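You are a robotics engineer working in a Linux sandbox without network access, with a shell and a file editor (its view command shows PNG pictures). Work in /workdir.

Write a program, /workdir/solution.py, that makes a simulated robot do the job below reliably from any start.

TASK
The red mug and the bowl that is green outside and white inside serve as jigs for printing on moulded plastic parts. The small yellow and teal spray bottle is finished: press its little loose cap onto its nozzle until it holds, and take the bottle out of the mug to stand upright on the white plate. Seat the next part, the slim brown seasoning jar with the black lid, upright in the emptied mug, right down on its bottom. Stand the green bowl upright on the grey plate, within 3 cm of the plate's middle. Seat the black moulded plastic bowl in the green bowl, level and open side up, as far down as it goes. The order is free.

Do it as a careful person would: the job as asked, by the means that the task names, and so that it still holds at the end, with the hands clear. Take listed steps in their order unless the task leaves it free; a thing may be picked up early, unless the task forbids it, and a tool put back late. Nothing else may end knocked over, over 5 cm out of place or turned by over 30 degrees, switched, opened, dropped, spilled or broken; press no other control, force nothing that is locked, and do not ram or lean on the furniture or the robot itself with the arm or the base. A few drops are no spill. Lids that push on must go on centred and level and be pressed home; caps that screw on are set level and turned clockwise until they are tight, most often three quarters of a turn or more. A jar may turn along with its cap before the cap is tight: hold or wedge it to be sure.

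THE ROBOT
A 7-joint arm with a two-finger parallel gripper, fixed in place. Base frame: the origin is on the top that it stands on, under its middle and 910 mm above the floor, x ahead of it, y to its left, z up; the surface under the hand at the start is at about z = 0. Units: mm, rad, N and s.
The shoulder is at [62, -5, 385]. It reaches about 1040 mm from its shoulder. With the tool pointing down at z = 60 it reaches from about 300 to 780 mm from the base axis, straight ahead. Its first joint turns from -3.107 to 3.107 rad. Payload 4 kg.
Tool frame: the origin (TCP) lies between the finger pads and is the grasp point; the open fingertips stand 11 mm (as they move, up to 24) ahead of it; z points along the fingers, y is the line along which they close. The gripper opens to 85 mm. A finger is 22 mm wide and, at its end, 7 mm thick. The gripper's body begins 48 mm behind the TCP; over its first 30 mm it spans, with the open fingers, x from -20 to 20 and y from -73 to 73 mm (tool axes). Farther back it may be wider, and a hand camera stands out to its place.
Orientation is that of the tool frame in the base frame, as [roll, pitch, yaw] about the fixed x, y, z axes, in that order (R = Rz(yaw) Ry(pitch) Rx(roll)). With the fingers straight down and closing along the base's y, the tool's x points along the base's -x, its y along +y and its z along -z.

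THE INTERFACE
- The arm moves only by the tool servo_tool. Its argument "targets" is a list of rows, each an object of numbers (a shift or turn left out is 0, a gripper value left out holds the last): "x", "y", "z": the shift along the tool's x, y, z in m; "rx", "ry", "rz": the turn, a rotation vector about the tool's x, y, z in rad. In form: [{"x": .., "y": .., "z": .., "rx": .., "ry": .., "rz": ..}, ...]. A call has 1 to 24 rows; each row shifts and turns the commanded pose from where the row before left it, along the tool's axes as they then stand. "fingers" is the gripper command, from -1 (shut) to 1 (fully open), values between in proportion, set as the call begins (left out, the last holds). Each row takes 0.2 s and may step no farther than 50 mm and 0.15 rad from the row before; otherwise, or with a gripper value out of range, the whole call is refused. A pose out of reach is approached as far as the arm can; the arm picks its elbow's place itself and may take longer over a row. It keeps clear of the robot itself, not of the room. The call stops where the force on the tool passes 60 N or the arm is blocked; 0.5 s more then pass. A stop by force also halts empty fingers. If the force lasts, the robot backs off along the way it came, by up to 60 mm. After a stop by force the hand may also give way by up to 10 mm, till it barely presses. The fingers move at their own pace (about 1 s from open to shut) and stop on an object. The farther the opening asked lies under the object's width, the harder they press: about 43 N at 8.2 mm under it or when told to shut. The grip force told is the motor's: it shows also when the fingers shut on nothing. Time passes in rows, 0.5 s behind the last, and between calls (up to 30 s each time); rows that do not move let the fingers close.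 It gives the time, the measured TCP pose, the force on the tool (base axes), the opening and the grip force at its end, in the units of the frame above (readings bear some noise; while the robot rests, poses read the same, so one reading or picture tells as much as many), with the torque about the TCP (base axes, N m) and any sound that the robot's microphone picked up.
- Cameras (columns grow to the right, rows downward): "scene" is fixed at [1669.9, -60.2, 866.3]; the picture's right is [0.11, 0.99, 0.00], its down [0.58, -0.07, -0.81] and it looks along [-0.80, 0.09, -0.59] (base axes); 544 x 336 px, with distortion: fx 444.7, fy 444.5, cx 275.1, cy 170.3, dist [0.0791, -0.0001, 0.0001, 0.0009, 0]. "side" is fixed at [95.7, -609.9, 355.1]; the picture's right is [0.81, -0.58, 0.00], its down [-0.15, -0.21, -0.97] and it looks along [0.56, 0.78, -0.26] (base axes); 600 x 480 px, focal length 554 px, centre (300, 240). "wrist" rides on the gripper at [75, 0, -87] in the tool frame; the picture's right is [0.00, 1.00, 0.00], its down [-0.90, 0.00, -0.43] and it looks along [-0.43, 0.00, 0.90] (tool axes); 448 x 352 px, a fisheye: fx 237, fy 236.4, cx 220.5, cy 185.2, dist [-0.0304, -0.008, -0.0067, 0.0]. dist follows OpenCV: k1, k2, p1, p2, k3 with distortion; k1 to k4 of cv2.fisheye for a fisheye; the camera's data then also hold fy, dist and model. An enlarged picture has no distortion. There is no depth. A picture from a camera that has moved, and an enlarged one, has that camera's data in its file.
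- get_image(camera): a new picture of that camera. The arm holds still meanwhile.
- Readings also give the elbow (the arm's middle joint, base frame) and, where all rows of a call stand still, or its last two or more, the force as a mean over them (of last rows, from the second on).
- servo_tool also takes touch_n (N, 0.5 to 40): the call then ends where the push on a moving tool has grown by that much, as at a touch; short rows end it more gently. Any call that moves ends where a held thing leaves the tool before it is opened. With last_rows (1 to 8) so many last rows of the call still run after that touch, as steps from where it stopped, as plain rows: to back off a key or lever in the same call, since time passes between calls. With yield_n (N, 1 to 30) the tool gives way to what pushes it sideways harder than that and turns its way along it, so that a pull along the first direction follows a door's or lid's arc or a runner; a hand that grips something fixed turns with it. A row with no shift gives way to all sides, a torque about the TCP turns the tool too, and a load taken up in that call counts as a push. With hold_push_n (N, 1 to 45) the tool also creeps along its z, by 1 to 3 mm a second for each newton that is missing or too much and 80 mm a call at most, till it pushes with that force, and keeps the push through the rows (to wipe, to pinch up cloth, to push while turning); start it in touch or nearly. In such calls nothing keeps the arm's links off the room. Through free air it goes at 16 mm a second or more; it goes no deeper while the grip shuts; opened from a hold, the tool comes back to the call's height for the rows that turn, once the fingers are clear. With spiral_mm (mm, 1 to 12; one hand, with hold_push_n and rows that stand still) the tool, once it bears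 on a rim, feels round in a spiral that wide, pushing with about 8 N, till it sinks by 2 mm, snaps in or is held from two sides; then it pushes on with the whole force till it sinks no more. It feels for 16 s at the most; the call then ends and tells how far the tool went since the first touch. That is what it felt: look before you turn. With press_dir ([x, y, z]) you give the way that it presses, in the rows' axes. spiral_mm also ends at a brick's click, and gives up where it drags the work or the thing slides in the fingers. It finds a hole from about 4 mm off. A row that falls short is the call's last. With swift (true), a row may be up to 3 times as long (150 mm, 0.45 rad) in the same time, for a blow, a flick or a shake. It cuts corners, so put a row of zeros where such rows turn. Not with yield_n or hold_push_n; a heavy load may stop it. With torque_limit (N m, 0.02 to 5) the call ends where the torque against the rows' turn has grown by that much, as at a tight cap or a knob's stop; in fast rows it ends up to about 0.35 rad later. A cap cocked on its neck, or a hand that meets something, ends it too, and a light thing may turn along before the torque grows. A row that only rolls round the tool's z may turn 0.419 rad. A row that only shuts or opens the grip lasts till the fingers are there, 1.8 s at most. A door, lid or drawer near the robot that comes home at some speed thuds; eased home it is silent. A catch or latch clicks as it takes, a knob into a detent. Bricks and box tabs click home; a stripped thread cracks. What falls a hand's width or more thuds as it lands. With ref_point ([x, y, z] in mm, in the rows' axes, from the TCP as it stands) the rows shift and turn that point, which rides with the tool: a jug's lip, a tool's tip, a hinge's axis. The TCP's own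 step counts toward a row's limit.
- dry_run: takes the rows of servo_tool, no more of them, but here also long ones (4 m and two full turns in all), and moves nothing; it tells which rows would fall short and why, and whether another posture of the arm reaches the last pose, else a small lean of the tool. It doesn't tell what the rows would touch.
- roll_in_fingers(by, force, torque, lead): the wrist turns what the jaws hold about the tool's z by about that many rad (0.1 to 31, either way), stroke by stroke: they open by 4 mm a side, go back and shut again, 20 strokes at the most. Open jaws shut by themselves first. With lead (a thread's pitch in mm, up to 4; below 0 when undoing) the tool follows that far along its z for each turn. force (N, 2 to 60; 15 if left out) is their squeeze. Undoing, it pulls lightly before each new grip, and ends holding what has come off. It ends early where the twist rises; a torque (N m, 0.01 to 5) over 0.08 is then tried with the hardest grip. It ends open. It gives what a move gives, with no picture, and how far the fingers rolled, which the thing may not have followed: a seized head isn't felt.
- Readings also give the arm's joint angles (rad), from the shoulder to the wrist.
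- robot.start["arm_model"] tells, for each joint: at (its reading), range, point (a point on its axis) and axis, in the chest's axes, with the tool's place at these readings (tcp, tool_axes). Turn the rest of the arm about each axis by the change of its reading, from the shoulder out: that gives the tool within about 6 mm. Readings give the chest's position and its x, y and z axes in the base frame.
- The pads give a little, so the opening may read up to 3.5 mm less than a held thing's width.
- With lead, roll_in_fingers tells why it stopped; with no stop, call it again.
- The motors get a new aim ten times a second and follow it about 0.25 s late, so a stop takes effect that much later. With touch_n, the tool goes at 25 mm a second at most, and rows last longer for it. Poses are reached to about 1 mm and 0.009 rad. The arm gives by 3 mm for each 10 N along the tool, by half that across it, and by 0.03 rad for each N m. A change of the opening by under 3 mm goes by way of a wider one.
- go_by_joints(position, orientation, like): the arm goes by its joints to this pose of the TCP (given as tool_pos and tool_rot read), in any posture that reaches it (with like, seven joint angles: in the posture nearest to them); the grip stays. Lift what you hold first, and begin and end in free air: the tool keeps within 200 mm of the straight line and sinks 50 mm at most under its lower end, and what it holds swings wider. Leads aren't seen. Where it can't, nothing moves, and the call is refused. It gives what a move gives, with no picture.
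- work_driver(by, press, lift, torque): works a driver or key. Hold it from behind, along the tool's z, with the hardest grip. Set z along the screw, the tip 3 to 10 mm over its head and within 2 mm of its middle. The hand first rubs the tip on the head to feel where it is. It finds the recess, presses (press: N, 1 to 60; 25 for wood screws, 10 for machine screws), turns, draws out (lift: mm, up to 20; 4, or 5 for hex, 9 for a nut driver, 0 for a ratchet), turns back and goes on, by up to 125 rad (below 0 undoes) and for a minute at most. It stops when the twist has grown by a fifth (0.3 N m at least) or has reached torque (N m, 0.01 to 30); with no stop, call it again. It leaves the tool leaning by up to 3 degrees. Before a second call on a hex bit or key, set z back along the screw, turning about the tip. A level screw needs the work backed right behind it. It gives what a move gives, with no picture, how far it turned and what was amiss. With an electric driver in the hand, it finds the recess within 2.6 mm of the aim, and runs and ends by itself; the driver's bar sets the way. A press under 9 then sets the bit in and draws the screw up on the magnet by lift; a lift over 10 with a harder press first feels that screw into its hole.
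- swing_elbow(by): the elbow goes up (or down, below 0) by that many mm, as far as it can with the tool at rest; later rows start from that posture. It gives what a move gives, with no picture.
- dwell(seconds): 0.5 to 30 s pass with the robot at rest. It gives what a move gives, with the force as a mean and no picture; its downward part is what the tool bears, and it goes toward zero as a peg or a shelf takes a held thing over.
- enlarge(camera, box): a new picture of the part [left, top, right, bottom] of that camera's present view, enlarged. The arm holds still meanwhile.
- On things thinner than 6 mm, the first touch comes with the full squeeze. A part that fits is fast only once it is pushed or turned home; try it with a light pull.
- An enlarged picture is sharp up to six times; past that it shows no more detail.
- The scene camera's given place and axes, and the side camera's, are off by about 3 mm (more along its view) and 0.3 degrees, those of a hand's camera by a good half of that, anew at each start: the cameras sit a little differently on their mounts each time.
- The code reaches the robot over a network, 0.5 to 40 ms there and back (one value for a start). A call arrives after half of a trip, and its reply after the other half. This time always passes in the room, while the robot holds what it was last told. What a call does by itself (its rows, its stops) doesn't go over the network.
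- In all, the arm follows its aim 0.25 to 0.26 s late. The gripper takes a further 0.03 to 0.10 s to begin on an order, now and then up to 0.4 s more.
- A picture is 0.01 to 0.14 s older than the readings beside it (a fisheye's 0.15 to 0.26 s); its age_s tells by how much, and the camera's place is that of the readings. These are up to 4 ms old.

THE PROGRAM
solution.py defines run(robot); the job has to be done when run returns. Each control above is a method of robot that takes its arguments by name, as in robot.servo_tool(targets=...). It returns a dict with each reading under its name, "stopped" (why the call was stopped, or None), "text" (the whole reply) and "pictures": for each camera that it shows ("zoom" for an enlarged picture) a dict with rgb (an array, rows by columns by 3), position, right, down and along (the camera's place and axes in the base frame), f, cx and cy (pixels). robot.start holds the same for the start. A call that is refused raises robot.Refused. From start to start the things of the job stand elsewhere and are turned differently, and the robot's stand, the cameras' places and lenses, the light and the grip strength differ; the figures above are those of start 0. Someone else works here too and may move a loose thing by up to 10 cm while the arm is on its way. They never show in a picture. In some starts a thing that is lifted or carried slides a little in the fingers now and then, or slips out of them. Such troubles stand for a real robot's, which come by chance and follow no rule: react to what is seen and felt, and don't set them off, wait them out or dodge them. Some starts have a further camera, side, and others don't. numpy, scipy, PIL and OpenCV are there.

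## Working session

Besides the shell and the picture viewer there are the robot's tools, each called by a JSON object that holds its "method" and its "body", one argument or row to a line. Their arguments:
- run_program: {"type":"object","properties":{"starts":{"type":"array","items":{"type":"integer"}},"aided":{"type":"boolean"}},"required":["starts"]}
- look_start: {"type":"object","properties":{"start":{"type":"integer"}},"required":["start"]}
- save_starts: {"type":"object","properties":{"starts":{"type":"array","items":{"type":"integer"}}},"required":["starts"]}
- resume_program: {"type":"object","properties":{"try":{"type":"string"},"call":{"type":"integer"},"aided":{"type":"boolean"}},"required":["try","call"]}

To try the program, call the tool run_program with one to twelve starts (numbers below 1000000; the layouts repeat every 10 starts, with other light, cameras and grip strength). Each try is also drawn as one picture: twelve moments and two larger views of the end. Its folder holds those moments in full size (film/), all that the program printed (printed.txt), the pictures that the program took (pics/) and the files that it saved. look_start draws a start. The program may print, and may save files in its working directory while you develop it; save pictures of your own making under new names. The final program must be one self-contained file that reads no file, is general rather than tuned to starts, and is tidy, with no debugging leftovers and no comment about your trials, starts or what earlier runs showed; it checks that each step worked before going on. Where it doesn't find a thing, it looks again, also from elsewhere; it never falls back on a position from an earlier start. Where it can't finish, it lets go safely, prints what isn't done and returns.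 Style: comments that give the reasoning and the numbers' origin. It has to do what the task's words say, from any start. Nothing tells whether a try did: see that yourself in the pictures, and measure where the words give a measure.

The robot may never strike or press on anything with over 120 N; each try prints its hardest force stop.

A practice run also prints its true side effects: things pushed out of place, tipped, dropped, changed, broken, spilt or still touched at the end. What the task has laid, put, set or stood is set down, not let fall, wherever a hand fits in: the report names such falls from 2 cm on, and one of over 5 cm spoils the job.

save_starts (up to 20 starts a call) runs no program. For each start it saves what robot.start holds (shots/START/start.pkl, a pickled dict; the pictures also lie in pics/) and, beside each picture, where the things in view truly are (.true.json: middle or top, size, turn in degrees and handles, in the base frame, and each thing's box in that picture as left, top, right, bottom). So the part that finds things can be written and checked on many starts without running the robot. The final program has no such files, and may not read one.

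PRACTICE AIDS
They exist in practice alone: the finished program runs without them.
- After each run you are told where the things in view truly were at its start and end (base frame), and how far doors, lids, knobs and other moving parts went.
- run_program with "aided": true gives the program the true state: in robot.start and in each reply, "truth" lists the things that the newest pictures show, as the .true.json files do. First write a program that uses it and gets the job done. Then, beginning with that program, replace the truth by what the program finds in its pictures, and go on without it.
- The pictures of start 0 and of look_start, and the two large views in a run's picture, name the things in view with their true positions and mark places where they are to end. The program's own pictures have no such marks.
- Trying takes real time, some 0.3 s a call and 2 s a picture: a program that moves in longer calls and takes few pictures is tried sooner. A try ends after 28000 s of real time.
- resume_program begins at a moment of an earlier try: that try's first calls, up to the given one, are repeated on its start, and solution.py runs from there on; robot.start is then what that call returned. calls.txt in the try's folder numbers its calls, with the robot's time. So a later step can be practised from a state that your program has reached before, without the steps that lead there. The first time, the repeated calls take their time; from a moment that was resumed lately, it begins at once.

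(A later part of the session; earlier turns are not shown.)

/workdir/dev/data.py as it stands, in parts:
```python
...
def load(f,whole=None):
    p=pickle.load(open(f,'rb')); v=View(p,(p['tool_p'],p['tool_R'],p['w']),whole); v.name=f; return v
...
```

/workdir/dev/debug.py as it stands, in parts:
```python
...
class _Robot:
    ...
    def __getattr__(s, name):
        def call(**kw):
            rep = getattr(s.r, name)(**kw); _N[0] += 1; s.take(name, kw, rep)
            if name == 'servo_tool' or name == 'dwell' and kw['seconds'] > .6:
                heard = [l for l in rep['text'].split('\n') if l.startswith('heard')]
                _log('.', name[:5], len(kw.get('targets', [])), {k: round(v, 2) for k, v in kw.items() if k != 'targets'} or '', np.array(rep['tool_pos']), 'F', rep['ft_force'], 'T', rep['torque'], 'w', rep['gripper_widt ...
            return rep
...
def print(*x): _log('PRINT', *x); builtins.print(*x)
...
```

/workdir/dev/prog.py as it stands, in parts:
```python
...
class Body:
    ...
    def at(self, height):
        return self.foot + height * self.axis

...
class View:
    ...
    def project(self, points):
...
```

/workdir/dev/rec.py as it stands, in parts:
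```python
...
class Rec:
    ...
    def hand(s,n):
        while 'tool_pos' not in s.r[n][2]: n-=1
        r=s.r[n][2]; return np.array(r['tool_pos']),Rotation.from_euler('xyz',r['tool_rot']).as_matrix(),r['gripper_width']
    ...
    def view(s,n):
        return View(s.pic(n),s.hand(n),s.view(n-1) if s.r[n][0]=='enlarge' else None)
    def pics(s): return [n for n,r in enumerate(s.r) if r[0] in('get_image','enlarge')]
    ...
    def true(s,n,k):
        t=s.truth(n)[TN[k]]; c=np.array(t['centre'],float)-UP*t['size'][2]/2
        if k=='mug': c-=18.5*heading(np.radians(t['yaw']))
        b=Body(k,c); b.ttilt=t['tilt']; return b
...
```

{"method": "run_program", "body": {
  "starts": [216,214,208,201],
  "aided": true
}}

```text
start 216: the program ran to its end; ended at 345 s after 221 calls; force stops 0; side effects: throat spray/cap on the floor; egg bowl is still touched; picture: runs/028_start216/film.png
truly, at the start (base frame, mm): throat spray bottle middle [730.0, -20.0, 83.0], turned 0.0 degrees; small serving plate middle [361.0, 8.0, 13.0], turned -170.0 degrees; seasoning jar middle [542.0, 266.0, 63.0], turned -110.0 degrees; mug middle [730.0, -38.0, 48.0], turned -90.0 degrees; cereal bowl middle [900.0, 200.0, 34.0], turned 0.0 degrees; side plate middle [890.0, 10.0, 10.0], turned 0.0 degrees; black plastic bowl middle [716.0, 263.0, 30.0], turned 89.0 degrees; seasoning jar flip lid middle [542.0, 266.0, 130.0], turned to -0.0 degrees (shut 0.0, open 150.0); clear salad tub middle [360.0, 317.0, 43.0], turned 95.0 degrees; spinach leaf middle [390.0, 313.0, 8.0], turned 90.0 degrees; bag of shredded cheese middle [544.0, 438.0, 54.0]; spinach leaf middle [328.0, 246.0, 9.0], turned 21.0 degrees; spinach leaf middle [338.0, 398.0,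 9.0], turned 160.0 degrees; crumpled clear bag middle [678.0, 437.0, 41.0]; lid middle [720.0, 100.0, 16.0], turned 0.0 degrees; short pepper oil bottle middle [369.0, 606.0, 126.0], turned 50.0 degrees
truly, at the end (base frame, mm): throat spray bottle middle [730.0, -20.0, 83.0], turned 0.0 degrees; small serving plate middle [361.0, 8.0, 13.0], turned -170.0 degrees; seasoning jar middle [542.0, 266.0, 63.0], turned -110.0 degrees; mug middle [730.0, -38.0, 48.0], turned -90.0 degrees; cereal bowl middle [898.0, -2.0, 40.0], turned -29.0 degrees; side plate middle [890.0, 10.0, 10.0], turned 0.0 degrees; black plastic bowl middle [898.0, -2.0, 64.0], turned -53.0 degrees; salt canister spout middle [930.0, 329.0, 137.0], turned to -0.0 degrees (shut 0.0, open 60.0); salt canister middle [930.0, 350.0, 69.0], turned 0.0 degrees; spinach leaf middle [1108.0, 267.0, 63.0], turned -163.0 degrees; spinach leaf middle [1129.0, 243.0, 67.0], turned 48.0 degrees; spinach leaf middle [1115.0, 268.0, 65.0], turned -166.0 degrees; spinach leaf middle [1140.0, 239.0, 61.0], turned 43.0 degrees; seasoning jar flip lid middle [542.0, 266.0, 130.0], turned to -0.0 degrees (shut 0.0, open 150.0); egg middle [818.0, 410.0, 33.0], turned 1.0 degrees; spinach leaf middle [1103.0, 307.0, 63.0], turned 174.0 degrees
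truly, parts that move: seasoning jar flip lid turns from 0 (shut) to 150 (open) degrees: -0 at the start, -0 to -0 on the way, -0 at the end; salt canister spout turns from 0 (shut) to 60 (open) degrees: -0 at the start, -0 to -0 on the way, -0 at the end
Trouble: the thing left the fingers
Trouble: the arm fell short
EXC  in kw.items() if k != 'targets'} or '', np.array(rep['tool_pos']), 'F', rep['ft_force'], 'T', rep['torque'], 'w', rep['gripper_width'], (rep['stopped'] or '')[:60], heard or '')
                                                        ~~~~~^^^^^^
TypeError: type list doesn't define __round__ method

start 214: the program ran to its end; ended at 158 s after 133 calls; force stops 0; side effects: egg bowl is still touched; picture: runs/028_start214/film.png
truly, at the start (base frame, mm): throat spray bottle middle [630.0, -20.0, 83.0], turned 0.0 degrees; small serving plate middle [452.0, -18.0, 13.0], turned -180.0 degrees; seasoning jar middle [500.0, 175.0, 63.0], turned -167.0 degrees; mug middle [630.0, -38.0, 48.0], turned -90.0 degrees; cereal bowl middle [800.0, 200.0, 34.0], turned 0.0 degrees; side plate middle [790.0, 10.0, 10.0], turned 0.0 degrees; black plastic bowl middle [662.0, 307.0, 30.0], turned 0.0 degrees; seasoning jar flip lid middle [500.0, 175.0, 130.0], turned to -0.0 degrees (shut 0.0, open 150.0)
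truly, at the end (base frame, mm): throat spray bottle middle [630.0, -20.0, 83.0], turned 0.0 degrees; small serving plate middle [452.0, -18.0, 13.0], turned -180.0 degrees; seasoning jar middle [500.0, 175.0, 63.0], turned -167.0 degrees; mug middle [630.0, -38.0, 48.0], turned -90.0 degrees; cereal bowl middle [794.0, 15.0, 40.0], turned -51.0 degrees; side plate middle [790.0, 10.0, 10.0], turned 0.0 degrees; black plastic bowl middle [794.0, 14.0, 64.0], turned -53.0 degrees; lid middle [620.0, 100.0, 16.0], turned 0.0 degrees; seasoning jar flip lid middle [500.0, 175.0, 130.0], turned to -0.0 degrees (shut 0.0, open 150.0); salt canister spout middle [830.0, 329.0, 137.0], turned to -0.0 degrees (shut 0.0, open 60.0); salt canister middle [830.0, 350.0, 69.0], turned 0.0 degrees; spinach leaf middle [1008.0, 267.0, 63.0], turned -163.0 degrees; spinach leaf middle [1015.0, 268.0, 65.0], turned -166.0 degrees; spinach leaf middle [1029.0, 243.0, 67.0], turned 48.0 degrees; egg middle [718.0, 410.0, 33.0], turned 1.0 degrees; spinach leaf middle [1040.0, 239.0, 61.0], turned 43.0 degrees
truly, parts that move: seasoning jar flip lid turns from 0 (shut) to 150 (open) degrees: -0 at the start, -0 to -0 on the way, -0 at the end; salt canister spout turns from 0 (shut) to 60 (open) degrees: -0 at the start, -0 to -0 on the way, -0 at the end; egg carton lid turns from 0 (shut) to 165 (open) degrees: 6.9 at the start, 6.9 to 6.9 on the way, 6.9 at the end
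EXC  in kw.items() if k != 'targets'} or '', np.array(rep['tool_pos']), 'F', rep['ft_force'], 'T', rep['torque'], 'w', rep['gripper_width'], (rep['stopped'] or '')[:60], heard or '')
                                                        ~~~~~^^^^^^
TypeError: type list doesn't define __round__ method

start 208: the program ran to its end; ended at 157 s after 134 calls; force stops 0; side effects: egg bowl is still touched; picture: runs/028_start208/film.png
truly, at the start (base frame, mm): throat spray bottle middle [680.0, -20.0, 83.0], turned 0.0 degrees; small serving plate middle [510.0, 10.0, 13.0], turned 0.0 degrees; seasoning jar middle [531.0, 176.0, 63.0], turned 128.0 degrees; mug middle [680.0, -38.0, 48.0], turned -90.0 degrees; cereal bowl middle [850.0, 200.0, 34.0], turned 0.0 degrees; side plate middle [840.0, 10.0, 10.0], turned 0.0 degrees; black plastic bowl middle [712.0, 307.0, 30.0], turned 0.0 degrees; seasoning jar flip lid middle [531.0, 176.0, 130.0], turned to -0.0 degrees (shut 0.0, open 150.0); bag of shredded cheese middle [494.0, 438.0, 54.0]; clear salad tub middle [310.0, 317.0, 43.0], turned 95.0 degrees; spinach leaf middle [340.0, 313.0, 8.0], turned 90.0 degrees; spinach leaf middle [278.0, 246.0, 9.0], turned 21.0 degrees; crumpled clear bag middle [628.0, 437.0, 41.0]; spinach leaf middle [288.0, 398.0, 9.0], turned 160.0 degrees
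truly, at the end (base frame, mm): throat spray bottle middle [680.0, -20.0, 83.0], turned 0.0 degrees; small serving plate middle [510.0, 10.0, 13.0], turned 0.0 degrees; seasoning jar middle [531.0, 176.0, 63.0], turned 128.0 degrees; mug middle [680.0, -38.0, 48.0], turned -90.0 degrees; cereal bowl middle [846.0, 12.0, 40.0], turned -48.0 degrees; side plate middle [840.0, 10.0, 10.0], turned 0.0 degrees; black plastic bowl middle [847.0, 12.0, 64.0], turned -60.0 degrees; lid middle [670.0, 100.0, 16.0], turned 0.0 degrees; seasoning jar flip lid middle [531.0, 176.0, 130.0], turned to -0.0 degrees (shut 0.0, open 150.0); salt canister spout middle [880.0, 329.0, 137.0], turned to -0.0 degrees (shut 0.0, open 60.0); salt canister middle [880.0, 350.0, 69.0], turned 0.0 degrees; spinach leaf middle [1065.0, 268.0, 65.0], turned -166.0 degrees; spinach leaf middle [1079.0, 243.0, 67.0], turned 48.0 degrees; egg middle [768.0, 410.0, 33.0], turned 1.0 degrees; spinach leaf middle [1090.0, 239.0, 61.0], turned 43.0 degrees; spinach leaf middle [1053.0, 307.0, 63.0], turned 174.0 degrees
truly, parts that move: seasoning jar flip lid turns from 0 (shut) to 150 (open) degrees: -0 at the start, -0 to -0 on the way, -0 at the end; salt canister spout turns from 0 (shut) to 60 (open) degrees: -0 at the start, -0 to -0 on the way, -0 at the end; egg carton lid turns from 0 (shut) to 165 (open) degrees: 6.9 at the start, 6.9 to 6.9 on the way, 6.9 at the end
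EXC  in kw.items() if k != 'targets'} or '', np.array(rep['tool_pos']), 'F', rep['ft_force'], 'T', rep['torque'], 'w', rep['gripper_width'], (rep['stopped'] or '')[:60], heard or '')
                                                        ~~~~~^^^^^^
TypeError: type list doesn't define __round__ method

start 201: the program ran to its end; ended at 162 s after 135 calls; force stops 0; side effects: egg bowl is still touched; picture: runs/028_start201/film.png
truly, at the start (base frame, mm): throat spray bottle middle [680.0, -20.0, 83.0], turned 0.0 degrees; small serving plate middle [499.0, -11.0, 13.0], turned -99.0 degrees; seasoning jar middle [528.0, 200.0, 63.0], turned -132.0 degrees; mug middle [680.0, -38.0, 48.0], turned -90.0 degrees; cereal bowl middle [850.0, 200.0, 34.0], turned 0.0 degrees; side plate middle [840.0, 10.0, 10.0], turned 0.0 degrees; black plastic bowl middle [712.0, 307.0, 30.0], turned 0.0 degrees; seasoning jar flip lid middle [528.0, 200.0, 130.0], turned to -0.0 degrees (shut 0.0, open 150.0)
truly, at the end (base frame, mm): throat spray bottle middle [680.0, -20.0, 83.0], turned 0.0 degrees; small serving plate middle [499.0, -11.0, 13.0], turned -99.0 degrees; seasoning jar middle [528.0, 200.0, 63.0], turned -132.0 degrees; mug middle [680.0, -38.0, 48.0], turned -90.0 degrees; cereal bowl middle [839.0, 8.0, 40.0], turned -49.0 degrees; side plate middle [840.0, 10.0, 10.0], turned 0.0 degrees; black plastic bowl middle [840.0, 8.0, 64.0], turned -52.0 degrees; lid middle [670.0, 100.0, 16.0], turned 0.0 degrees; seasoning jar flip lid middle [528.0, 200.0, 130.0], turned to -0.0 degrees (shut 0.0, open 150.0); salt canister spout middle [880.0, 329.0, 137.0], turned to -0.0 degrees (shut 0.0, open 60.0); salt canister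 middle [880.0, 350.0, 69.0], turned 0.0 degrees; spinach leaf middle [1058.0, 267.0, 63.0], turned -163.0 degrees; spinach leaf middle [1065.0, 268.0, 65.0], turned -166.0 degrees; egg middle [768.0, 410.0, 33.0], turned 1.0 degrees; spinach leaf middle [1053.0, 307.0, 63.0], turned 174.0 degrees; spinach leaf middle [1056.0, 314.0, 69.0], turned 170.0 degrees
truly, parts that move: seasoning jar flip lid turns from 0 (shut) to 150 (open) degrees: -0 at the start, -0 to -0 on the way, -0 at the end; salt canister spout turns from 0 (shut) to 60 (open) degrees: -0 at the start, -0 to -0 on the way, -0 at the end; egg carton lid turns from 0 (shut) to 165 (open) degrees: 6.9 at the start, 6.9 to 6.9 on the way, 6.9 at the end
EXC  in kw.items() if k != 'targets'} or '', np.array(rep['tool_pos']), 'F', rep['ft_force'], 'T', rep['torque'], 'w', rep['gripper_width'], (rep['stopped'] or '')[:60], heard or '')
                                                        ~~~~~^^^^^^
TypeError: type list doesn't define __round__ method
```

```bash
cd /workdir; sed -i "s/{k: round(v, 2) for k, v in kw.items() if k != 'targets'}/{k: np.round(v, 2).tolist() for k, v in kw.items() if k != 'targets'}/" dev/debug.py; cat runs/028*/exp.txt | cut -c1-170; grep -n -E "RAISES|MOVED|SLID|PRINT" runs/028_start216/log.txt | cut -c1-170
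```

```text
A 1 pitch 0.00 
   above: vis [-0.6  4.2] true t1 b-g [-1.4  0.3 34. ] g [-1.3 -1.8]
   touch: vis [0.3 2.1] true t2 b-g [ 0.  0. 24.] g [-2.1 -2.3] F [-0.1 -0.   1. ] cop [ 9.8 -1.1]
   free: vis [-0.1  2.1] true t2 b-g [-0.8 -0.5 24. ] g [-1.3 -1.8]
A 1 pitch 0.02 
   above: vis [-0.8  0.2] true t2 b-g [-2.8  0.5 35. ] g [-0.3  3.8]
   touch: vis [0.9 0.3] true t3 b-g [-1.4  0.3 24. ] g [-2.5  3.5] F [ 0.8 -0.7  1.1] cop [-40.   13.5]
   free: vis [1.3 1.2] true t3 b-g [-0.6  0.8 24. ] g [-2.5  3.5]
A 1 pitch 0.03 
   above: vis [-0.1  0. ] true t0 b-g [ 0.4 -2.2 35. ] g [0.7 0.9]
   touch: vis [-1.2  0.8] true t1 b-g [-0.6  0.8 24. ] g [ 1.1 -1.3] F [-0.1  0.6  1.2] cop [  1.5 -63.8]
   free: vis [0.8 0.3] true t1 b-g [-0.6  0.8 24. ] g [ 1.1 -1.3]
A 1 pitch 0.12 
   above: vis [-1.4 -4.9] true t5 b-g [-0.3  2.2 25. ] g [-0.9 -1.8]
   touch: vis [ 3.6 -4. ] true t6 b-g [-1.7  2.5 25. ] g [-2.6 -3. ] F [-0.3  0.1  0.4] cop [ 123.4 -104. ]
   free: vis [ 3.6 -4.2] true t6 b-g [-1.7  2.5 25. ] g [-2.6 -3. ]
40: 26     !!! SLID cereal bowl [-0.7 61.2 54.4] -> [  -3.9 -183.4  163.3] tilt 46 at [696.0, 162.0, 48.0]
41: 26     !!! MOVED black plastic bowl [716.0, 263.0, 30.0] [657.0, 310.0, 30.0] 0
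43: 26   bring_over RAISES Trouble('the thing left the fingers')
44: 26 transfer RAISES Trouble('the thing left the fingers')
45: 26 PRINT Trouble: the thing left the fingers
47: 27   !!! MOVED cereal bowl [696.0, 162.0, 48.0] [729.0, 164.0, 34.0] 0
150: 96     !!! MOVED black plastic bowl [657.0, 312.0, 30.0] [660.0, 309.0, 30.0] 1
161:106     !!! SLID black plastic bowl [  1.5 -58.8  63.2] -> [  1.9 -58.2  69.4] tilt 1 at [913.0, 28.0, 156.0]
164:108     !!! SLID black plastic bowl [  1.8 -57.8  69.6] -> [  1.2 -53.8  78.2] tilt 5 at [892.0, 5.0, 104.0]
170:113   !!! SLID black plastic bowl [  1.7 -53.6  78.1] -> [  1.8 -56.2  75. ] tilt 5 at [891.0, 2.0, 65.0]
172:119   !!! SLID black plastic bowl [  1.7 -56.7  74.6] -> [  1.7 -61.8  68.7] tilt 6 at [894.0, 1.0, 65.0]
196:140     approach RAISES Trouble('the arm fell short')
197:140   pick RAISES Trouble('the arm fell short')
198:140 transfer RAISES Trouble('the arm fell short')
199:140 PRINT Trouble: the arm fell short
245:169     !!! MOVED cereal bowl [894.0, 4.0, 40.0] [898.0, 0.0, 40.0] 0
246:169     !!! MOVED black plastic bowl [894.0, 1.0, 65.0] [898.0, -1.0, 64.0] 2
282:199     !!! SLID black plastic bowl [-0.7 59.6 61.3] -> [-2.  58.8 65.3] tilt 2 at [818.0, -104.0, 246.0]
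300:221 transfer RAISES TypeError("type list doesn't define __round__ method")
```

```bash
cd /workdir; sed -n 176,200p runs/028_start216/log.txt | cut -c1-190; cat dev/vision.py dev/job.py dev/debug.py dev/x4.py > solution.py; python3 -m py_compile solution.py
```

```text
127   . servo 2  [810.9  63.8 163.6] F [-0.3, 0.3, -0.2] T [0.05, -0.03, -0.03] w 29.9  
129   inspect 'black bowl'
132       measure <black bowl [890.5   3.7  34.5] tilt 0.0 sc 0.00 ERR [-3.5  2.7 -1. ] ttilt 6> -> <black bowl [892.3  -2.4  36.5] tilt 5.7 sc 0.86 ERR [-2.1 -0.5  0.8] ttilt 6>
132     recognise 'black bowl' -> <black bowl [892.3  -2.4  36.5] tilt 5.7 sc 0.86 ERR [-2.1 -0.5  0.8] ttilt 6>
132 transfer 'black bowl' 'green bowl'
132   pick 'black bowl' 'green bowl'
132     plan_grip <black bowl [892.3  -2.4  36.5] tilt 5.7 sc 0.86 ERR [-2.1 -0.5  0.8] ttilt 6> <black bowl [890.2   3.1  34.5] tilt 0.0 sc 0.00 ERR [-3.8  2.1 -1. ] ttilt 6> None -> (array
132     approach 'black bowl'
133       . servo 2  [811.4  63.3 215.4] F [0.0, -0.2, 1.6] T [-0.05, 0.0, 0.03] w 29.9  
134       . servo 24  [812.6  65.6 214.9] F [-0.2, 0.0, -0.7] T [-0.01, 0.02, 0.0] w 29.9  
135       . servo 24  [810.8  66.1 214.6] F [0.2, 0.4, 0.3] T [0.0, 0.0, 0.01] w 29.9  
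136       . servo 6  [809.1  65.6 214. ] F [-0.1, -0.2, -0.5] T [-0.02, -0.03, 0.01] w 29.9  
137       . servo 1 {'fingers': -0.29} [809.1  65.6 213.9] F [0.4, 0.8, -0.2] T [0.01, -0.01, -0.01] w 29.9  
139         measure <mug [730.8 -21.8   0. ] tilt 0.0 sc 0.80 ERR [ 0.8 -2.3 -0.5] ttilt 0> -> <mug [730.  -23.2   0. ] tilt 0.0 sc 0.82 ERR [ 0.  -3.7 -0.5] ttilt 0>
139       recognise 'mug' -> <mug [730.  -23.2   0. ] tilt 0.0 sc 0.82 ERR [ 0.  -3.7 -0.5] ttilt 0>
139         measure <bottle [732.  -21.3   7. ] tilt 0.0 sc 0.66 ERR [ 2.  -1.3  0. ] ttilt 0> -> <bottle [730.3 -22.5   7. ] tilt 0.0 sc 0.78 ERR [ 0.3 -2.5  0. ] ttilt 0>
139       recognise 'bottle' -> <bottle [730.3 -22.5   7. ] tilt 0.0 sc 0.78 ERR [ 0.3 -2.5  0. ] ttilt 0>
139         measure <black bowl [892.3  -2.4  36.5] tilt 5.7 sc 0.86 ERR [-2.1 -0.5  0.8] ttilt 6> -> <black bowl [894.4  -1.5  34.5] tilt 0.0 sc 0.81 ERR [ 0.4 -2.5 -1. ] ttilt 6>
139       recognise 'black bowl' -> <black bowl [894.4  -1.5  34.5] tilt 0.0 sc 0.81 ERR [ 0.4 -2.5 -1. ] ttilt 6>
140       . servo 17  [808.   65.5 211.3] F [-0.2, 0.0, -0.3] T [0.0, 0.02, -0.02] w 29.9  
140     approach RAISES Trouble('the arm fell short')
140   pick RAISES Trouble('the arm fell short')
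140 transfer RAISES Trouble('the arm fell short')
140 PRINT Trouble: the arm fell short
140 take_stock
```

{"method": "run_program", "body": {
  "starts": [212,213,208,201],
  "aided": true
}}

```text
start 212: the program ran to its end; ended at 383 s after 352 calls; force stops 0; side effects: none; picture: runs/029_start212/film.png
truly, at the start (base frame, mm): throat spray bottle middle [730.0, -20.0, 83.0], turned 0.0 degrees; small serving plate middle [335.0, -17.0, 13.0], turned -172.0 degrees; seasoning jar middle [604.0, 231.0, 63.0], turned -104.0 degrees; mug middle [730.0, -38.0, 48.0], turned -90.0 degrees; cereal bowl middle [900.0, 200.0, 34.0], turned 0.0 degrees; side plate middle [890.0, 10.0, 10.0], turned 0.0 degrees; black plastic bowl middle [762.0, 307.0, 30.0], turned 0.0 degrees
truly, at the end (base frame, mm): throat spray bottle middle [730.0, -20.0, 83.0], turned 0.0 degrees; small serving plate middle [335.0, -17.0, 13.0], turned -172.0 degrees; seasoning jar middle [604.0, 231.0, 63.0], turned -104.0 degrees; mug middle [730.0, -38.0, 48.0], turned -90.0 degrees; cereal bowl middle [898.0, 20.0, 40.0], turned -48.0 degrees; side plate middle [890.0, 10.0, 10.0], turned 0.0 degrees; black plastic bowl middle [899.0, 19.0, 64.0], turned -55.0 degrees; seasoning jar flip lid middle [604.0, 231.0, 130.0], turned to -0.0 degrees (shut 0.0, open 150.0); lid middle [720.0, 100.0, 16.0], turned 0.0 degrees; spinach leaf middle [328.0, 246.0, 9.0], turned 21.0 degrees; clear salad tub middle [360.0, 317.0, 43.0], turned 95.0 degrees; spinach leaf middle [390.0, 313.0, 8.0], turned 90.0 degrees
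truly, parts that move: seasoning jar flip lid turns from 0 (shut) to 150 (open) degrees: -0 at the start, -0 to -0 on the way, -0 at the end; salt canister spout turns from 0 (shut) to 60 (open) degrees: -0 at the start, -0 to -0 on the way, -0 at the end; egg carton lid turns from 0 (shut) to 165 (open) degrees: 6.9 at the start, 6.9 to 6.9 on the way, 6.9 at the end

start 213: the program ran to its end; ended at 369 s after 345 calls; force stops 0; side effects: none; picture: runs/029_start213/film.png
truly, at the start (base frame, mm): throat spray bottle middle [680.0, -70.0, 83.0], turned 0.0 degrees; small serving plate middle [475.0, -20.0, 13.0], turned -91.0 degrees; seasoning jar middle [542.0, 189.0, 63.0], turned -143.0 degrees; mug middle [680.0, -88.0, 48.0], turned -90.0 degrees; cereal bowl middle [850.0, 150.0, 34.0], turned 0.0 degrees; side plate middle [849.0, -79.0, 10.0], turned 90.0 degrees; black plastic bowl middle [712.0, 257.0, 30.0], turned 0.0 degrees; seasoning jar flip lid middle [542.0, 189.0, 130.0], turned to -0.0 degrees (shut 0.0, open 150.0); lid middle [670.0, 50.0, 16.0], turned 0.0 degrees
truly, at the end (base frame, mm): throat spray bottle middle [680.0, -70.0, 83.0], turned 0.0 degrees; small serving plate middle [475.0, -20.0, 13.0], turned -91.0 degrees; seasoning jar middle [542.0, 189.0, 63.0], turned -143.0 degrees; mug middle [680.0, -88.0, 48.0], turned -90.0 degrees; cereal bowl middle [870.0, -86.0, 40.0], turned -61.0 degrees; side plate middle [849.0, -79.0, 10.0], turned 90.0 degrees; black plastic bowl middle [870.0, -86.0, 64.0], turned -47.0 degrees; seasoning jar flip lid middle [542.0, 189.0, 130.0], turned to -0.0 degrees (shut 0.0, open 150.0); lid middle [670.0, 50.0, 16.0], turned 0.0 degrees; spinach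 leaf middle [340.0, 263.0, 8.0], turned 90.0 degrees; clear salad tub middle [310.0, 267.0, 43.0], turned 95.0 degrees; bag of shredded cheese middle [494.0, 388.0, 54.0]; spinach leaf middle [278.0, 196.0, 9.0], turned 21.0 degrees; crumpled clear bag middle [628.0, 387.0, 41.0]
truly, parts that move: seasoning jar flip lid turns from 0 (shut) to 150 (open) degrees: -0 at the start, -0 to -0 on the way, -0 at the end; salt canister spout turns from 0 (shut) to 60 (open) degrees: -0 at the start, -0 to -0 on the way, -0 at the end; egg carton lid turns from 0 (shut) to 165 (open) degrees: 6.9 at the start, 6.9 to 6.9 on the way, 6.9 at the end

start 208: the program ran to its end; ended at 375 s after 353 calls; force stops 0; side effects: none; picture: runs/029_start208/film.png
truly, at the start (base frame, mm): throat spray bottle middle [680.0, -20.0, 83.0], turned 0.0 degrees; small serving plate middle [510.0, 10.0, 13.0], turned 0.0 degrees; seasoning jar middle [531.0, 176.0, 63.0], turned 128.0 degrees; mug middle [680.0, -38.0, 48.0], turned -90.0 degrees; cereal bowl middle [850.0, 200.0, 34.0], turned 0.0 degrees; side plate middle [840.0, 10.0, 10.0], turned 0.0 degrees; black plastic bowl middle [712.0, 307.0, 30.0], turned 0.0 degrees; seasoning jar flip lid middle [531.0, 176.0, 130.0], turned to -0.0 degrees (shut 0.0, open 150.0); bag of shredded cheese middle [494.0, 438.0, 54.0]; clear salad tub middle [310.0, 317.0, 43.0], turned 95.0 degrees; spinach leaf middle [340.0, 313.0, 8.0], turned 90.0 degrees; spinach leaf middle [278.0, 246.0, 9.0], turned 21.0 degrees; crumpled clear bag middle [628.0, 437.0, 41.0]; spinach leaf middle [288.0, 398.0, 9.0], turned 160.0 degrees
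truly, at the end (base frame, mm): throat spray bottle middle [680.0, -20.0, 83.0], turned 0.0 degrees; small serving plate middle [510.0, 10.0, 13.0], turned 0.0 degrees; seasoning jar middle [531.0, 176.0, 63.0], turned 128.0 degrees; mug middle [680.0, -38.0, 48.0], turned -90.0 degrees; cereal bowl middle [846.0, 27.0, 40.0], turned -44.0 degrees; side plate middle [840.0, 10.0, 10.0], turned 0.0 degrees; black plastic bowl middle [847.0, 26.0, 64.0], turned -57.0 degrees; seasoning jar flip lid middle [531.0, 176.0, 130.0], turned to -0.0 degrees (shut 0.0, open 150.0); lid middle [670.0, 100.0, 16.0], turned 0.0 degrees; spinach leaf middle [278.0, 246.0, 9.0], turned 21.0 degrees; spinach leaf middle [340.0, 313.0, 8.0], turned 90.0 degrees; clear salad tub middle [310.0, 317.0, 43.0], turned 95.0 degrees
truly, parts that move: seasoning jar flip lid turns from 0 (shut) to 150 (open) degrees: -0 at the start, -0 to -0 on the way, -0 at the end; salt canister spout turns from 0 (shut) to 60 (open) degrees: -0 at the start, -0 to -0 on the way, -0 at the end; egg carton lid turns from 0 (shut) to 165 (open) degrees: 6.9 at the start, 6.9 to 6.9 on the way, 6.9 at the end

start 201: the program ran to its end; ended at 384 s after 360 calls; force stops 0; side effects: none; picture: runs/029_start201/film.png
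truly, at the start (base frame, mm): throat spray bottle middle [680.0, -20.0, 83.0], turned 0.0 degrees; small serving plate middle [499.0, -11.0, 13.0], turned -99.0 degrees; seasoning jar middle [528.0, 200.0, 63.0], turned -132.0 degrees; mug middle [680.0, -38.0, 48.0], turned -90.0 degrees; cereal bowl middle [850.0, 200.0, 34.0], turned 0.0 degrees; side plate middle [840.0, 10.0, 10.0], turned 0.0 degrees; black plastic bowl middle [712.0, 307.0, 30.0], turned 0.0 degrees; seasoning jar flip lid middle [528.0, 200.0, 130.0], turned to -0.0 degrees (shut 0.0, open 150.0)
truly, at the end (base frame, mm): throat spray bottle middle [680.0, -20.0, 83.0], turned 0.0 degrees; small serving plate middle [499.0, -11.0, 13.0], turned -99.0 degrees; seasoning jar middle [528.0, 200.0, 63.0], turned -132.0 degrees; mug middle [680.0, -38.0, 48.0], turned -90.0 degrees; cereal bowl middle [837.0, 16.0, 40.0], turned -49.0 degrees; side plate middle [840.0, 10.0, 10.0], turned 0.0 degrees; black plastic bowl middle [838.0, 16.0, 64.0], turned -18.0 degrees; seasoning jar flip lid middle [528.0, 200.0, 130.0], turned to -0.0 degrees (shut 0.0, open 150.0); lid middle [670.0, 100.0, 16.0], turned 0.0 degrees; spinach leaf middle [278.0, 246.0, 9.0], turned 21.0 degrees; spinach leaf middle [340.0, 313.0, 8.0], turned 90.0 degrees; clear salad tub middle [310.0, 317.0, 43.0], turned 95.0 degrees
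truly, parts that move: seasoning jar flip lid turns from 0 (shut) to 150 (open) degrees: -0 at the start, -0 to -0 on the way, -0 at the end; salt canister spout turns from 0 (shut) to 60 (open) degrees: -0 at the start, -0 to -0 on the way, -0 at the end; egg carton lid turns from 0 (shut) to 165 (open) degrees: 6.9 at the start, 6.9 to 6.9 on the way, 6.9 at the end
```

```bash
cd /workdir; for s in 201 208 212 213; do echo == $s; sed 's/\.\]/]/g; s/\. / /g; s/  */ /g; s/\[ /[/g; s/ \]/]/g' runs/029_start$s/exp.txt | cut -c1-120; done
```

```text
== 201
A 1 pitch 0.00 
 above: vis [-0.8 4] true t1 b-g [-1.7 -1.1 34] g [-1.1 -1.5]
 touch: vis [0.3 -0.1] true t2 b-g [-0.8 -0.5 24] g [-1.4 -2.9] F [0.1 1 1.8] cop [6 -26.8]
 free: vis [-0.3 1.9] true t2 b-g [0 0 24] g [-1.4 -2.9]
B 2 pitch -0.03 
 above: vis [2.1 0.2] true t1 b-g [0 0 38] g [-1.4 -1.9]
 touch: vis [0.2 -0.5] true t0 b-g [0 0 24] g [-1.4 -1.9] F [-0.8 -0.1 0.6] cop [61.2 3.5]
 wiggle: vis [0.2 1.3] true t1 b-g [-1.4 0.3 24] g [-0.6 -1.4] F [-0.7 0.6 1.6] cop [7.1 -12.5]
 free: vis [0 1.4] true t2 b-g [-1.4 0.3 24] g [-0.6 -1.4]
A 3 pitch 0.02 
 above: vis [-0.2 -0.1] true t0 b-g [2.3 1.9 36] g [-1.3 -1.6]
 touch: vis [-0 2] true t1 b-g [-0.8 -0.6 24] g [-0.6 -1] F [-0.4 -0.8 0.9] cop [29 28.7]
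 free: vis [0.8 1.3] true t2 b-g [-0.8 -0.6 24] g [-0.6 -1]
B 4 pitch -0.04 
 above: vis [3.7 -0.3] true t2 b-g [0 0 39] g [-1.7 -1.4]
 touch: vis [1.1 -0.1] true t3 b-g [-0.6 0.8 24] g [-1.7 -1.4] F [0.8 -0.4 1.1] cop [-59.5 10]
 wiggle: vis [2 0.1] true t4 b-g [-1.4 0.2 24] g [-2.4 -0.6] F [-1.5 0.8 3] cop [44 -5.1]
 free: vis [3.3 0.1] true t4 b-g [-1.4 0.2 24] g [-2.4 -0.6]
A 5 pitch 0.02 
 above: vis [1 1.3] true t0 b-g [-0.6 0.8 36] g [-2 -1.6]
 touch: vis [1.7 1.5] true t3 b-g [0 0 24] g [-2.6 -0.8] F [-1.2 -0.5 1.1] cop [49.1 21.3]
 free: vis [2.4 0.2] true t3 b-g [0 0 24] g [-2.6 -0.8]
B 6 pitch 0.01 
 above: vis [-1.3 0.2] true t1 b-g [-0.4 -1.4 35] g [-1.2 -1.9]
 touch: vis [-0.3 1.7] true t3 b-g [-0.9 -0.5 24] g [-1.6 -3.2] F [-1.3 0.4 1.7] cop [53.9 -15]
 wiggle: vis [1.8 2.4] true t3 b-g [-0.9 -0.5 24] g [-2.1 -2.4] F [-0.9 0.9 1.5] cop [38.7 -35.6]
 free: vis [1.1 2.3] true t3 b-g [-0.9 -0.5 24] g [-2.1 -2.4]
== 208
A 1 pitch -0.02 
 above: vis [-1.2 -0.6] true t2 b-g [0 0 37] g [-0 4.3]
 touch: vis [-0.7 -0.9] true t2 b-g [0.8 0.6 24] g [-0.9 3.7] F [-1.1 0 0.7] cop [30.4 0.8]
 free: vis [-0.5 0.1] true t2 b-g [0.8 0.6 24] g [-0.9 3.7]
B 2 pitch 0.01 
 above: vis [-1.6 -0.6] true t2 b-g [-0.6 0.8 37] g [-0.5 3.9]
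 touch: vis [0.6 -0.5] true t3 b-g [-1.4 0.2 24] g [-1.3 3.3] F [-0.2 0.4 1.1] cop [7.3 -37]
 wiggle: vis [1.1 -0.5] true t3 b-g [-0.6 0.8 24] g [-2.7 3.5] F [-1.6 0.6 2.7] cop [41.3 -20.1]
 free: vis [0.7 -0.1] true t3 b-g [-0.6 0.8 24] g [-1.3 3.3]
A 3 pitch 0.03 
 above: vis [-0.8 -0.2] true t2 b-g [-0.2 -1.4 35] g [-0.7 4.3]
 touch: vis [0.4 -0.2] true t2 b-g [0 0 24] g [-1 2.9] F [-0.1 0 1.7] cop [8.2 -6.5]
 free: vis [0.1 0] true t2 b-g [0 0 24] g [-1 2.9]
B 4 pitch 0.02 
 above: vis [-0 0] true t2 b-g [-1.3 -1.8 35] g [-0.8 4.7]
 touch: vis [0.3 -0.3] true t2 b-g [-0.5 0.9 24] g [-2.1 2.8] F [0.2 0.1 1.4] cop [-2.4 -20.7]
 wiggle: vis [1.2 -0.2] true t3 b-g [-0.9 -0.5 24] g [-2.6 3.7] F [-1.3 1.2 3] cop [40.5 -20.9]
 free: vis [1.1 -0] true t3 b-g [-1.4 0.4 24] g [-2.1 2.8]
A 5 pitch 0.01 
 above: vis [-0.4 -0.2] true t2 b-g [-1.8 -1 34] g [-0.5 4]
 touch: vis [0.4 -0.2] true t2 b-g [0 0 24] g [-3.1 2.5] F [0.2 0.2 1.2] cop [-18.2 12.6]
 free: vis [-0.4 -0.1] true t2 b-g [0 0 24] g [-3.1 2.5]
B 6 pitch 0.02 
 above: vis [-0.1 -0.3] true t2 b-g [-0.4 -1.4 34] g [-0.1 4.7]
 touch: vis [0.3 -0.5] true t2 b-g [-0.5 0.9 24] g [-0.5 3.3] F [-0.1 0.6 1] cop [2.8 -36.2]
 wiggle: vis [1 -0.5] true t3 b-g [-1.4 0.4 24] g [-0.5 3.3] F [-1.4 0.4 3] cop [40.8 -17]
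 free: vis [1.4 0.1] true t3 b-g [-1.4 0.4 24] g [-0.5 3.3]
== 212
A 1 pitch 0.01 
 above: vis [-1.5 2.1] true t1 b-g [0.6 -0.8 37] g [-0.4 2.9]
 touch: vis [-0.8 1.9] true t0 b-g [0 0 24] g [0.8 1.4] F [-0 0.3 1.7] cop [17.2 -27.5]
 free: vis [-2.8 -0.2] true t0 b-g [0 0 24] g [0.8 1.4]
B 2 pitch -0.01 
 above: vis [-3.2 2.1] true t1 b-g [-3.4 -2.1 33] g [-0.6 2.9]
 touch: vis [1.4 2.6] true t2 b-g [-0.8 -0.5 24] g [-3.1 1.3] F [0.3 0.4 1.1] cop [-43.6 -18.4]
 wiggle: vis [1.4 2.5] true t3 b-g [-0.8 -0.5 24] g [-3.1 1.3] F [-0.9 0.5 1.5] cop [11.2 13.2]
 free: vis [0.4 2] true t3 b-g [0 0 24] g [-3.1 1.3]
A 3 pitch -0.01 
 above: vis [1.9 1.3] true t1 b-g [-2.6 -1.6 34] g [0.1 3]
 touch: vis [1.2 1.8] true t3 b-g [-0.9 -0.5 24] g [-3 2.3] F [0.4 -0.1 1] cop [-43.8 3.2]
 free: vis [1 1.7] true t3 b-g [-0.9 -0.5 24] g [-3 2.3]
B 4 pitch 0.00 
 above: vis [0.3 0.1] true t0 b-g [-0.8 -0.7 38] g [0.3 3]
 touch: vis [1 2] true t2 b-g [0 0 24] g [-1.2 1.7] F [-0.8 -0 1.1] cop [-4.9 9.7]
 wiggle: vis [1.8 2] true t3 b-g [-0.8 -0.7 24] g [-1.9 2.4] F [-1.8 0.1 2.8] cop [38.6 7.9]
 free: vis [1.3 1.6] true t3 b-g [-1.4 0.1 24] g [-1.2 1.7]
A 5 pitch 0.05 
 above: vis [-2.2 1.4] true t0 b-g [-1.9 -2.6 35] g [0.3 3.4]
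 touch: vis [0.2 1.1] true t2 b-g [0 0 24] g [-1.5 0.9] F [-0.8 -0.3 1.2] cop [14.4 8.2]
 free: vis [0.4 1.4] true t2 b-g [0 0 24] g [-1.5 0.9]
B 6 pitch 0.00 
 above: vis [2.8 1.9] true t2 b-g [-2.2 -0.1 37] g [-0.1 3.2]
 touch: vis [1.6 0.2] true t3 b-g [-0.5 0.9 24] g [-2.3 0.9] F [0.5 0.1 2.1] cop [-0.6 -0.9]
 wiggle: vis [2.4 0.3] true t4 b-g [-1.4 0.4 24] g [-1.9 2.3] F [-1.4 0.8 2.8] cop [47.9 -8.4]
 free: vis [1.4 0.3] true t3 b-g [-1.4 0.4 24] g [-1.9 2.3]
== 213
A 1 pitch 0.01 
 above: vis [-1.1 -3.1] true t0 b-g [-2 -2.2 35] g [3.1 3.5]
 touch: vis [-1.3 -3.2] true t2 b-g [-0.7 0.7 24] g [0.4 0.6] F [0.3 0.1 1.6] cop [-26.2 -4.4]
 free: vis [1.1 -0] true t2 b-g [-1.4 -0.1 24] g [1 1.3]
B 2 pitch 0.04 
 above: vis [-2.1 -2.6] true t1 b-g [-1.4 -1.5 35] g [1.5 3.3]
 touch: vis [-1.8 -2.6] true t2 b-g [0 0 24] g [0.2 1.8] F [0.6 -0.3 1.3] cop [-12 1]
 wiggle: vis [-0.8 -2.8] true t2 b-g [-0.7 0.7 24] g [0.2 1.8] F [-2 -0.5 3.1] cop [48.8 0.7]
 free: vis [2.2 0.4] true t2 b-g [-0.7 0.7 24] g [0.2 1.8]
A 3 pitch -0.01 
 above: vis [0.6 4.6] true t1 b-g [-3.6 -0.4 34] g [3.3 2.8]
 touch: vis [0.5 1.1] true t2 b-g [0 0 24] g [-0.3 2.4] F [-0.6 -0.2 1.4] cop [19.1 23]
 free: vis [-0.6 -2.5] true t2 b-g [0 0 24] g [-0.3 2.4]
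B 4 pitch -0.00 
 above: vis [-1 1] true t1 b-g [-4.3 -1.1 34] g [3.2 2.4]
 touch: vis [0.9 1.1] true t2 b-g [0 0 24] g [-1.1 1.3] F [-1.3 -0.1 1.6] cop [-3.2 10]
 wiggle: vis [0.4 0.9] true t2 b-g [0 0 24] g [-1.8 2.1] F [-1 1.1 1.6] cop [-0 0.7]
 free: vis [1.6 -0.2] true t2 b-g [0 0 24] g [-1.8 2.1]
A 5 pitch -0.00 
 above: vis [-2.9 2.3] true t1 b-g [-2.2 -0.6 34] g [2.4 2.7]
 touch: vis [0.7 1.2] true t2 b-g [-0.7 0.8 24] g [0.2 0.7] F [0.3 0.1 1.8] cop [-9.2 2.1]
 free: vis [1.6 -0] true t2 b-g [-0.7 0.8 24] g [0.2 0.7]
B 6 pitch -0.00 
 above: vis [0.4 4.8] true t1 b-g [-2.9 -1.2 34] g [2.4 2.9]
 touch: vis [1.1 1.2] true t3 b-g [-0.7 0.8 24] g [-1.3 1] F [0.1 -0.1 2.7] cop [9.6 -5.8]
 wiggle: vis [0.8 0.9] true t2 b-g [0 0 24] g [-1.9 1.7] F [-0.5 0.1 1.7] cop [9.5 -10.9]
 free: vis [1.8 -0.1] true t2 b-g [0 0 24] g [-1.9 1.7]
```

```bash
cd /workdir; python3 - <<'E'
import pickle,numpy as np
for run,n in (('020_start99',127),('022_start114',158),('022_start116',179),('011_start69',94)):
    R=pickle.load(open(f'runs/{run}/rec.pkl','rb')); print(run); t=None
    for i in range(n-5,n+2):
        c,kw,rep=R[i]; tr=rep.get('truth') or []; tr=tr.get('things',tr) if isinstance(tr,dict) else tr
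        g=[x['centre'] for x in tr if x['name']=='cereal bowl']
        print('  ',i,c,len(kw.get('targets',[])),kw.get('fingers'),rep.get('t'),rep.get('tool_pos'),g,[k for k in rep if k not in('t','tool_pos','tool_rot','ft_force','torque','gripper_width','grasp_force','joint angles','elbow','chest position','chest axes','stopped','text','pictures','truth','mean force') and 'joints allow' not in k])
E
```

```text
020_start99
   122 servo_tool 1 None 159.7 [729.3, -21.1, 216.7] [[900.0, 200.0, 34.0]] []
   123 servo_tool 18 None 163.9 [821.6, 172.2, 213.8] [[900.0, 200.0, 34.0]] []
   124 servo_tool 1 -0.15294117647058825 165.2 [821.4, 172.7, 212.5] [[900.0, 200.0, 34.0]] []
   125 dwell 0 None 166.2 [821.5, 172.7, 212.7] [[900.0, 200.0, 34.0]] []
   126 get_image 0 None None None [[900.0, 200.0, 34.0]] ['taken']
   127 servo_tool 4 None 168.1 [818.8, 172.6, 102.8] [[919.0, 223.0, 34.0]] []
   128 dwell 0 None 169.1 [818.9, 172.5, 102.8] [[919.0, 223.0, 34.0]] []
022_start114
   153 servo_tool 1 None 189.7 [631.2, -17.8, 215.4] [[800.0, 200.0, 34.0]] []
   154 servo_tool 16 None 193.5 [712.0, 185.7, 214.5] [[800.0, 200.0, 34.0]] []
   155 servo_tool 1 -0.15294117647058825 194.9 [712.1, 185.9, 214.6] [[800.0, 200.0, 34.0]] []
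   156 dwell 0 None 195.9 [712.1, 185.9, 214.7] [[800.0, 200.0, 34.0]] []
   157 get_image 0 None None None [[800.0, 200.0, 34.0]] ['taken']
   158 servo_tool 4 None 197.6 [714.1, 186.7, 101.2] [[745.0, 175.0, 34.0]] []
   159 dwell 0 None 198.6 [713.8, 186.3, 101.8] [[739.0, 172.0, 34.0]] []
022_start116
   174 servo_tool 1 None 224.1 [734.7, -18.1, 214.7] [[900.0, 200.0, 34.0]] []
   175 servo_tool 17 None 228.0 [812.7, 171.6, 212.3] [[900.0, 200.0, 34.0]] []
   176 servo_tool 1 -0.15294117647058825 229.3 [812.4, 171.6, 213.1] [[900.0, 200.0, 34.0]] []
   177 dwell 0 None 230.3 [812.5, 171.6, 213.2] [[900.0, 200.0, 34.0]] []
   178 get_image 0 None None None [[900.0, 200.0, 34.0]] ['taken']
   179 servo_tool 4 None 231.9 [816.7, 175.5, 101.1] [[855.0, 194.0, 34.0]] []
   180 dwell 0 None 232.9 [816.1, 175.9, 100.1] [[855.0, 194.0, 34.0]] []
011_start69
   89 servo_tool 3 None 113.8 [812.7, 181.9, 121.6] [[900.0, 200.0, 34.0]] []
   90 dwell 0 None 114.8 [812.6, 181.8, 121.2] [[900.0, 200.0, 34.0]] []
   91 get_image 0 None None None [[900.0, 200.0, 34.0]] ['taken']
   92 enlarge 0 None None None [[900.0, 200.0, 34.0]] ['1.60 times; it has an f, cx and cy of its own']
   93 servo_tool 1 None 115.8 [816.4, 182.7, 122.8] [[900.0, 200.0, 34.0]] []
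   94 servo_tool 13 None 118.2 [827.4, 180.0, 91.1] [[867.0, 201.0, 34.0]] ['stopped in row 10']
   95 servo_tool 1 None 119.0 [814.7, 182.6, 121.9] [[867.0, 201.0, 34.0]] []
```

```bash
cd /workdir; python3 - <<'E'
import glob
for f in sorted(glob.glob('runs/02[34]_*/calls.txt')):
    L=[(int(l.split()[0]),float(l.split()[1]),l.split()[3][0]) for l in open(f)]
    print(f[9:17],' '.join('%d:%.1f(%s)'%(b[0],b[1]-a[1],''.join(x[2] for x in L[max(i-2,0):i+1])+'*'+''.join(x[2] for x in L[i+2:i+5])) for i,(a,b) in enumerate(zip(L,L[1:])) if b[1]-a[1]>5.2 and i>100)[:260])
E
```

```text
start200 179:5.4(sdg*sss) 190:8.4(sdg*sdg)
start201 
start202 197:19.3(sdg*dgs)
start203 112:6.2(dge*sdg)
start204 191:11.4(sdg*sdg) 214:10.0(sdg*sdg)
start205 189:19.9(sdg*dgs)
start206 212:19.4(sdg*dgs)
start207 197:9.3(sdg*sdg)
start208 
start209 
start210 
start211 
start212 210:17.5(sdg*dgs)
start213 113:5.8(dge*sdg)
start214 172:10.5(sdg*sdg) 234:8.8(sdg*sdg) 258:8.1(sdg*sdg) 306:5.5(dgs*sdg) 324:5.4(gss*sss) 325:5.3(sss*sss) 337:19.1(sdg*sdg)
start215 220:11.5(sdg*dgs)
start216 203:5.6(dgs*sdg) 221:5.4(sss*sss) 222:6.1(sss*sss) 234:15.8(sdg*dgs) 260:5.3(sdg*sdg) 280:5.5(ges*sdg) 287:16.2(sdg*sdg)
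start217 
start218 
start219 119:5.4(dgs*sss) 120:5.3(gss*ssd)
```

```bash
cd /workdir; for r in 024 025 027; do echo $r; sed -n '100p;150p;195,206p' runs/${r}_start216/calls.txt | tr '\n' ';'; echo; done
```

```text
024
100 139.5 s dwell;150 197.4 s servo_tool;195 244.4 s servo_tool;196 245.5 s dwell;197 245.5 s get_image;198 246.4 s servo_tool;199 248.2 s servo_tool;200 249.2 s dwell;201 249.3 s get_image;202 250.2 s servo_tool;203 255.8 s servo_tool;204 257.1 s servo_tool;205 258.1 s dwell;206 258.2 s get_image;
025
100 133.8 s dwell;150 192.3 s servo_tool;195 241.0 s servo_tool;196 242.0 s dwell;197 242.0 s get_image;198 243.0 s servo_tool;199 244.9 s servo_tool;200 245.9 s dwell;201 245.9 s get_image;202 247.0 s dwell;203 247.0 s get_image;204 248.0 s servo_tool;205 248.0 s get_image;206 248.9 s servo_tool;
027
100 139.5 s dwell;150 197.4 s servo_tool;195 244.4 s servo_tool;196 245.5 s dwell;197 245.5 s get_image;198 246.4 s servo_tool;199 248.2 s servo_tool;200 249.2 s dwell;201 245.9 s get_image;202 246.9 s servo_tool;203 248.2 s servo_tool;204 249.2 s dwell;205 249.3 s get_image;
```

```bash
cd /workdir
tail -8 dev/rec.py; cat dev/mont.py | head -20; cd dev; python3 - <<'E'
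from rec import *
ims=[]
for run in ('029_start201','029_start208','029_start212','029_start213','020_start94','020_start96'):
    R=Rec(run)
    for n in R.pics():
        if R.r[n][0]!='get_image': continue
        pl,A,w=R.hand(n)
        try: b=R.true(n,'black bowl')
        except KeyError: continue
        if 28<w<32 and pl[2]<75 and b.foot[2]<3:
            v=R.view(n); im=(255*(v.camera['rgb'][...,::-1]/255)**.5).astype(np.uint8)
            c=v.project(b.at(40)[None])[0].astype(int); x0=int(np.clip(c[0]-120,0,448-240)); y0=int(np.clip(c[1]-125,0,352-250))
            ims.append(cv2.resize(im[y0:y0+250,x0:x0+240],None,fx=2,fy=2,interpolation=cv2.INTER_CUBIC)); break
cv2.imwrite('sheet.png',np.vstack([np.hstack(ims[:3]),np.hstack(ims[3:6])]))
E
```

```text
def draw(v,bodies,others=(),s=2,gamma=.7,crop=True):
    im=cv2.resize((255*(v.camera['rgb'][...,::-1]/255)**gamma).astype(np.uint8),None,fx=s,fy=s,interpolation=cv2.INTER_CUBIC); P=[]
    for b,c in zip(bodies,[(255,0,255),(0,255,0),(0,128,255),(255,128,0)]*3):
        for p in visible_outline(v,b,[o for o in others if o.kind!=b.kind])[1]:
            cv2.circle(im,tuple(np.round(((p+.5)*s-.5)*8).astype(int)),10,c,-1,cv2.LINE_AA,3); P.append(p*s)
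    if crop and P:
        x0,y0=np.maximum(np.min(P,0).astype(int)-50,0); x1,y1=np.max(P,0).astype(int)+50; im=im[y0:y1,x0:x1]
    return im
import sys,pickle,cv2,numpy as np,os
def load(f):
    if f.endswith('.pkl'): return pickle.load(open(f,'rb'))['rgb'][...,::-1].copy()
    return cv2.imread(f)
def mont(ims,out,cols=3,size=448,labels=None):
    o=[]
    for i,im in enumerate(ims):
        s=size/max(im.shape[:2]); im=cv2.resize(im,None,fx=s,fy=s,interpolation=cv2.INTER_AREA if s<1 else cv2.INTER_CUBIC)
        if labels: cv2.putText(im,labels[i],(3,14),0,0.45,(0,255,255),1)
        o.append(im)
    H=max(i.shape[0] for i in o); W=max(i.shape[1] for i in o)
    o=[np.pad(i,((0,H-i.shape[0]),(0,W-i.shape[1]),(0,0))) for i in o]
    while len(o)%cols: o.append(o[0]*0)
    cv2.imwrite(out,np.vstack([np.hstack(o[i:i+cols]) for i in range(0,len(o),cols)]))
if __name__=='__main__':
    fs=sys.argv[4:]
    mont([load(f) for f in fs],sys.argv[1],int(sys.argv[2]),int(sys.argv[3]),[os.path.basename(f)[:-4] for f in fs])
```

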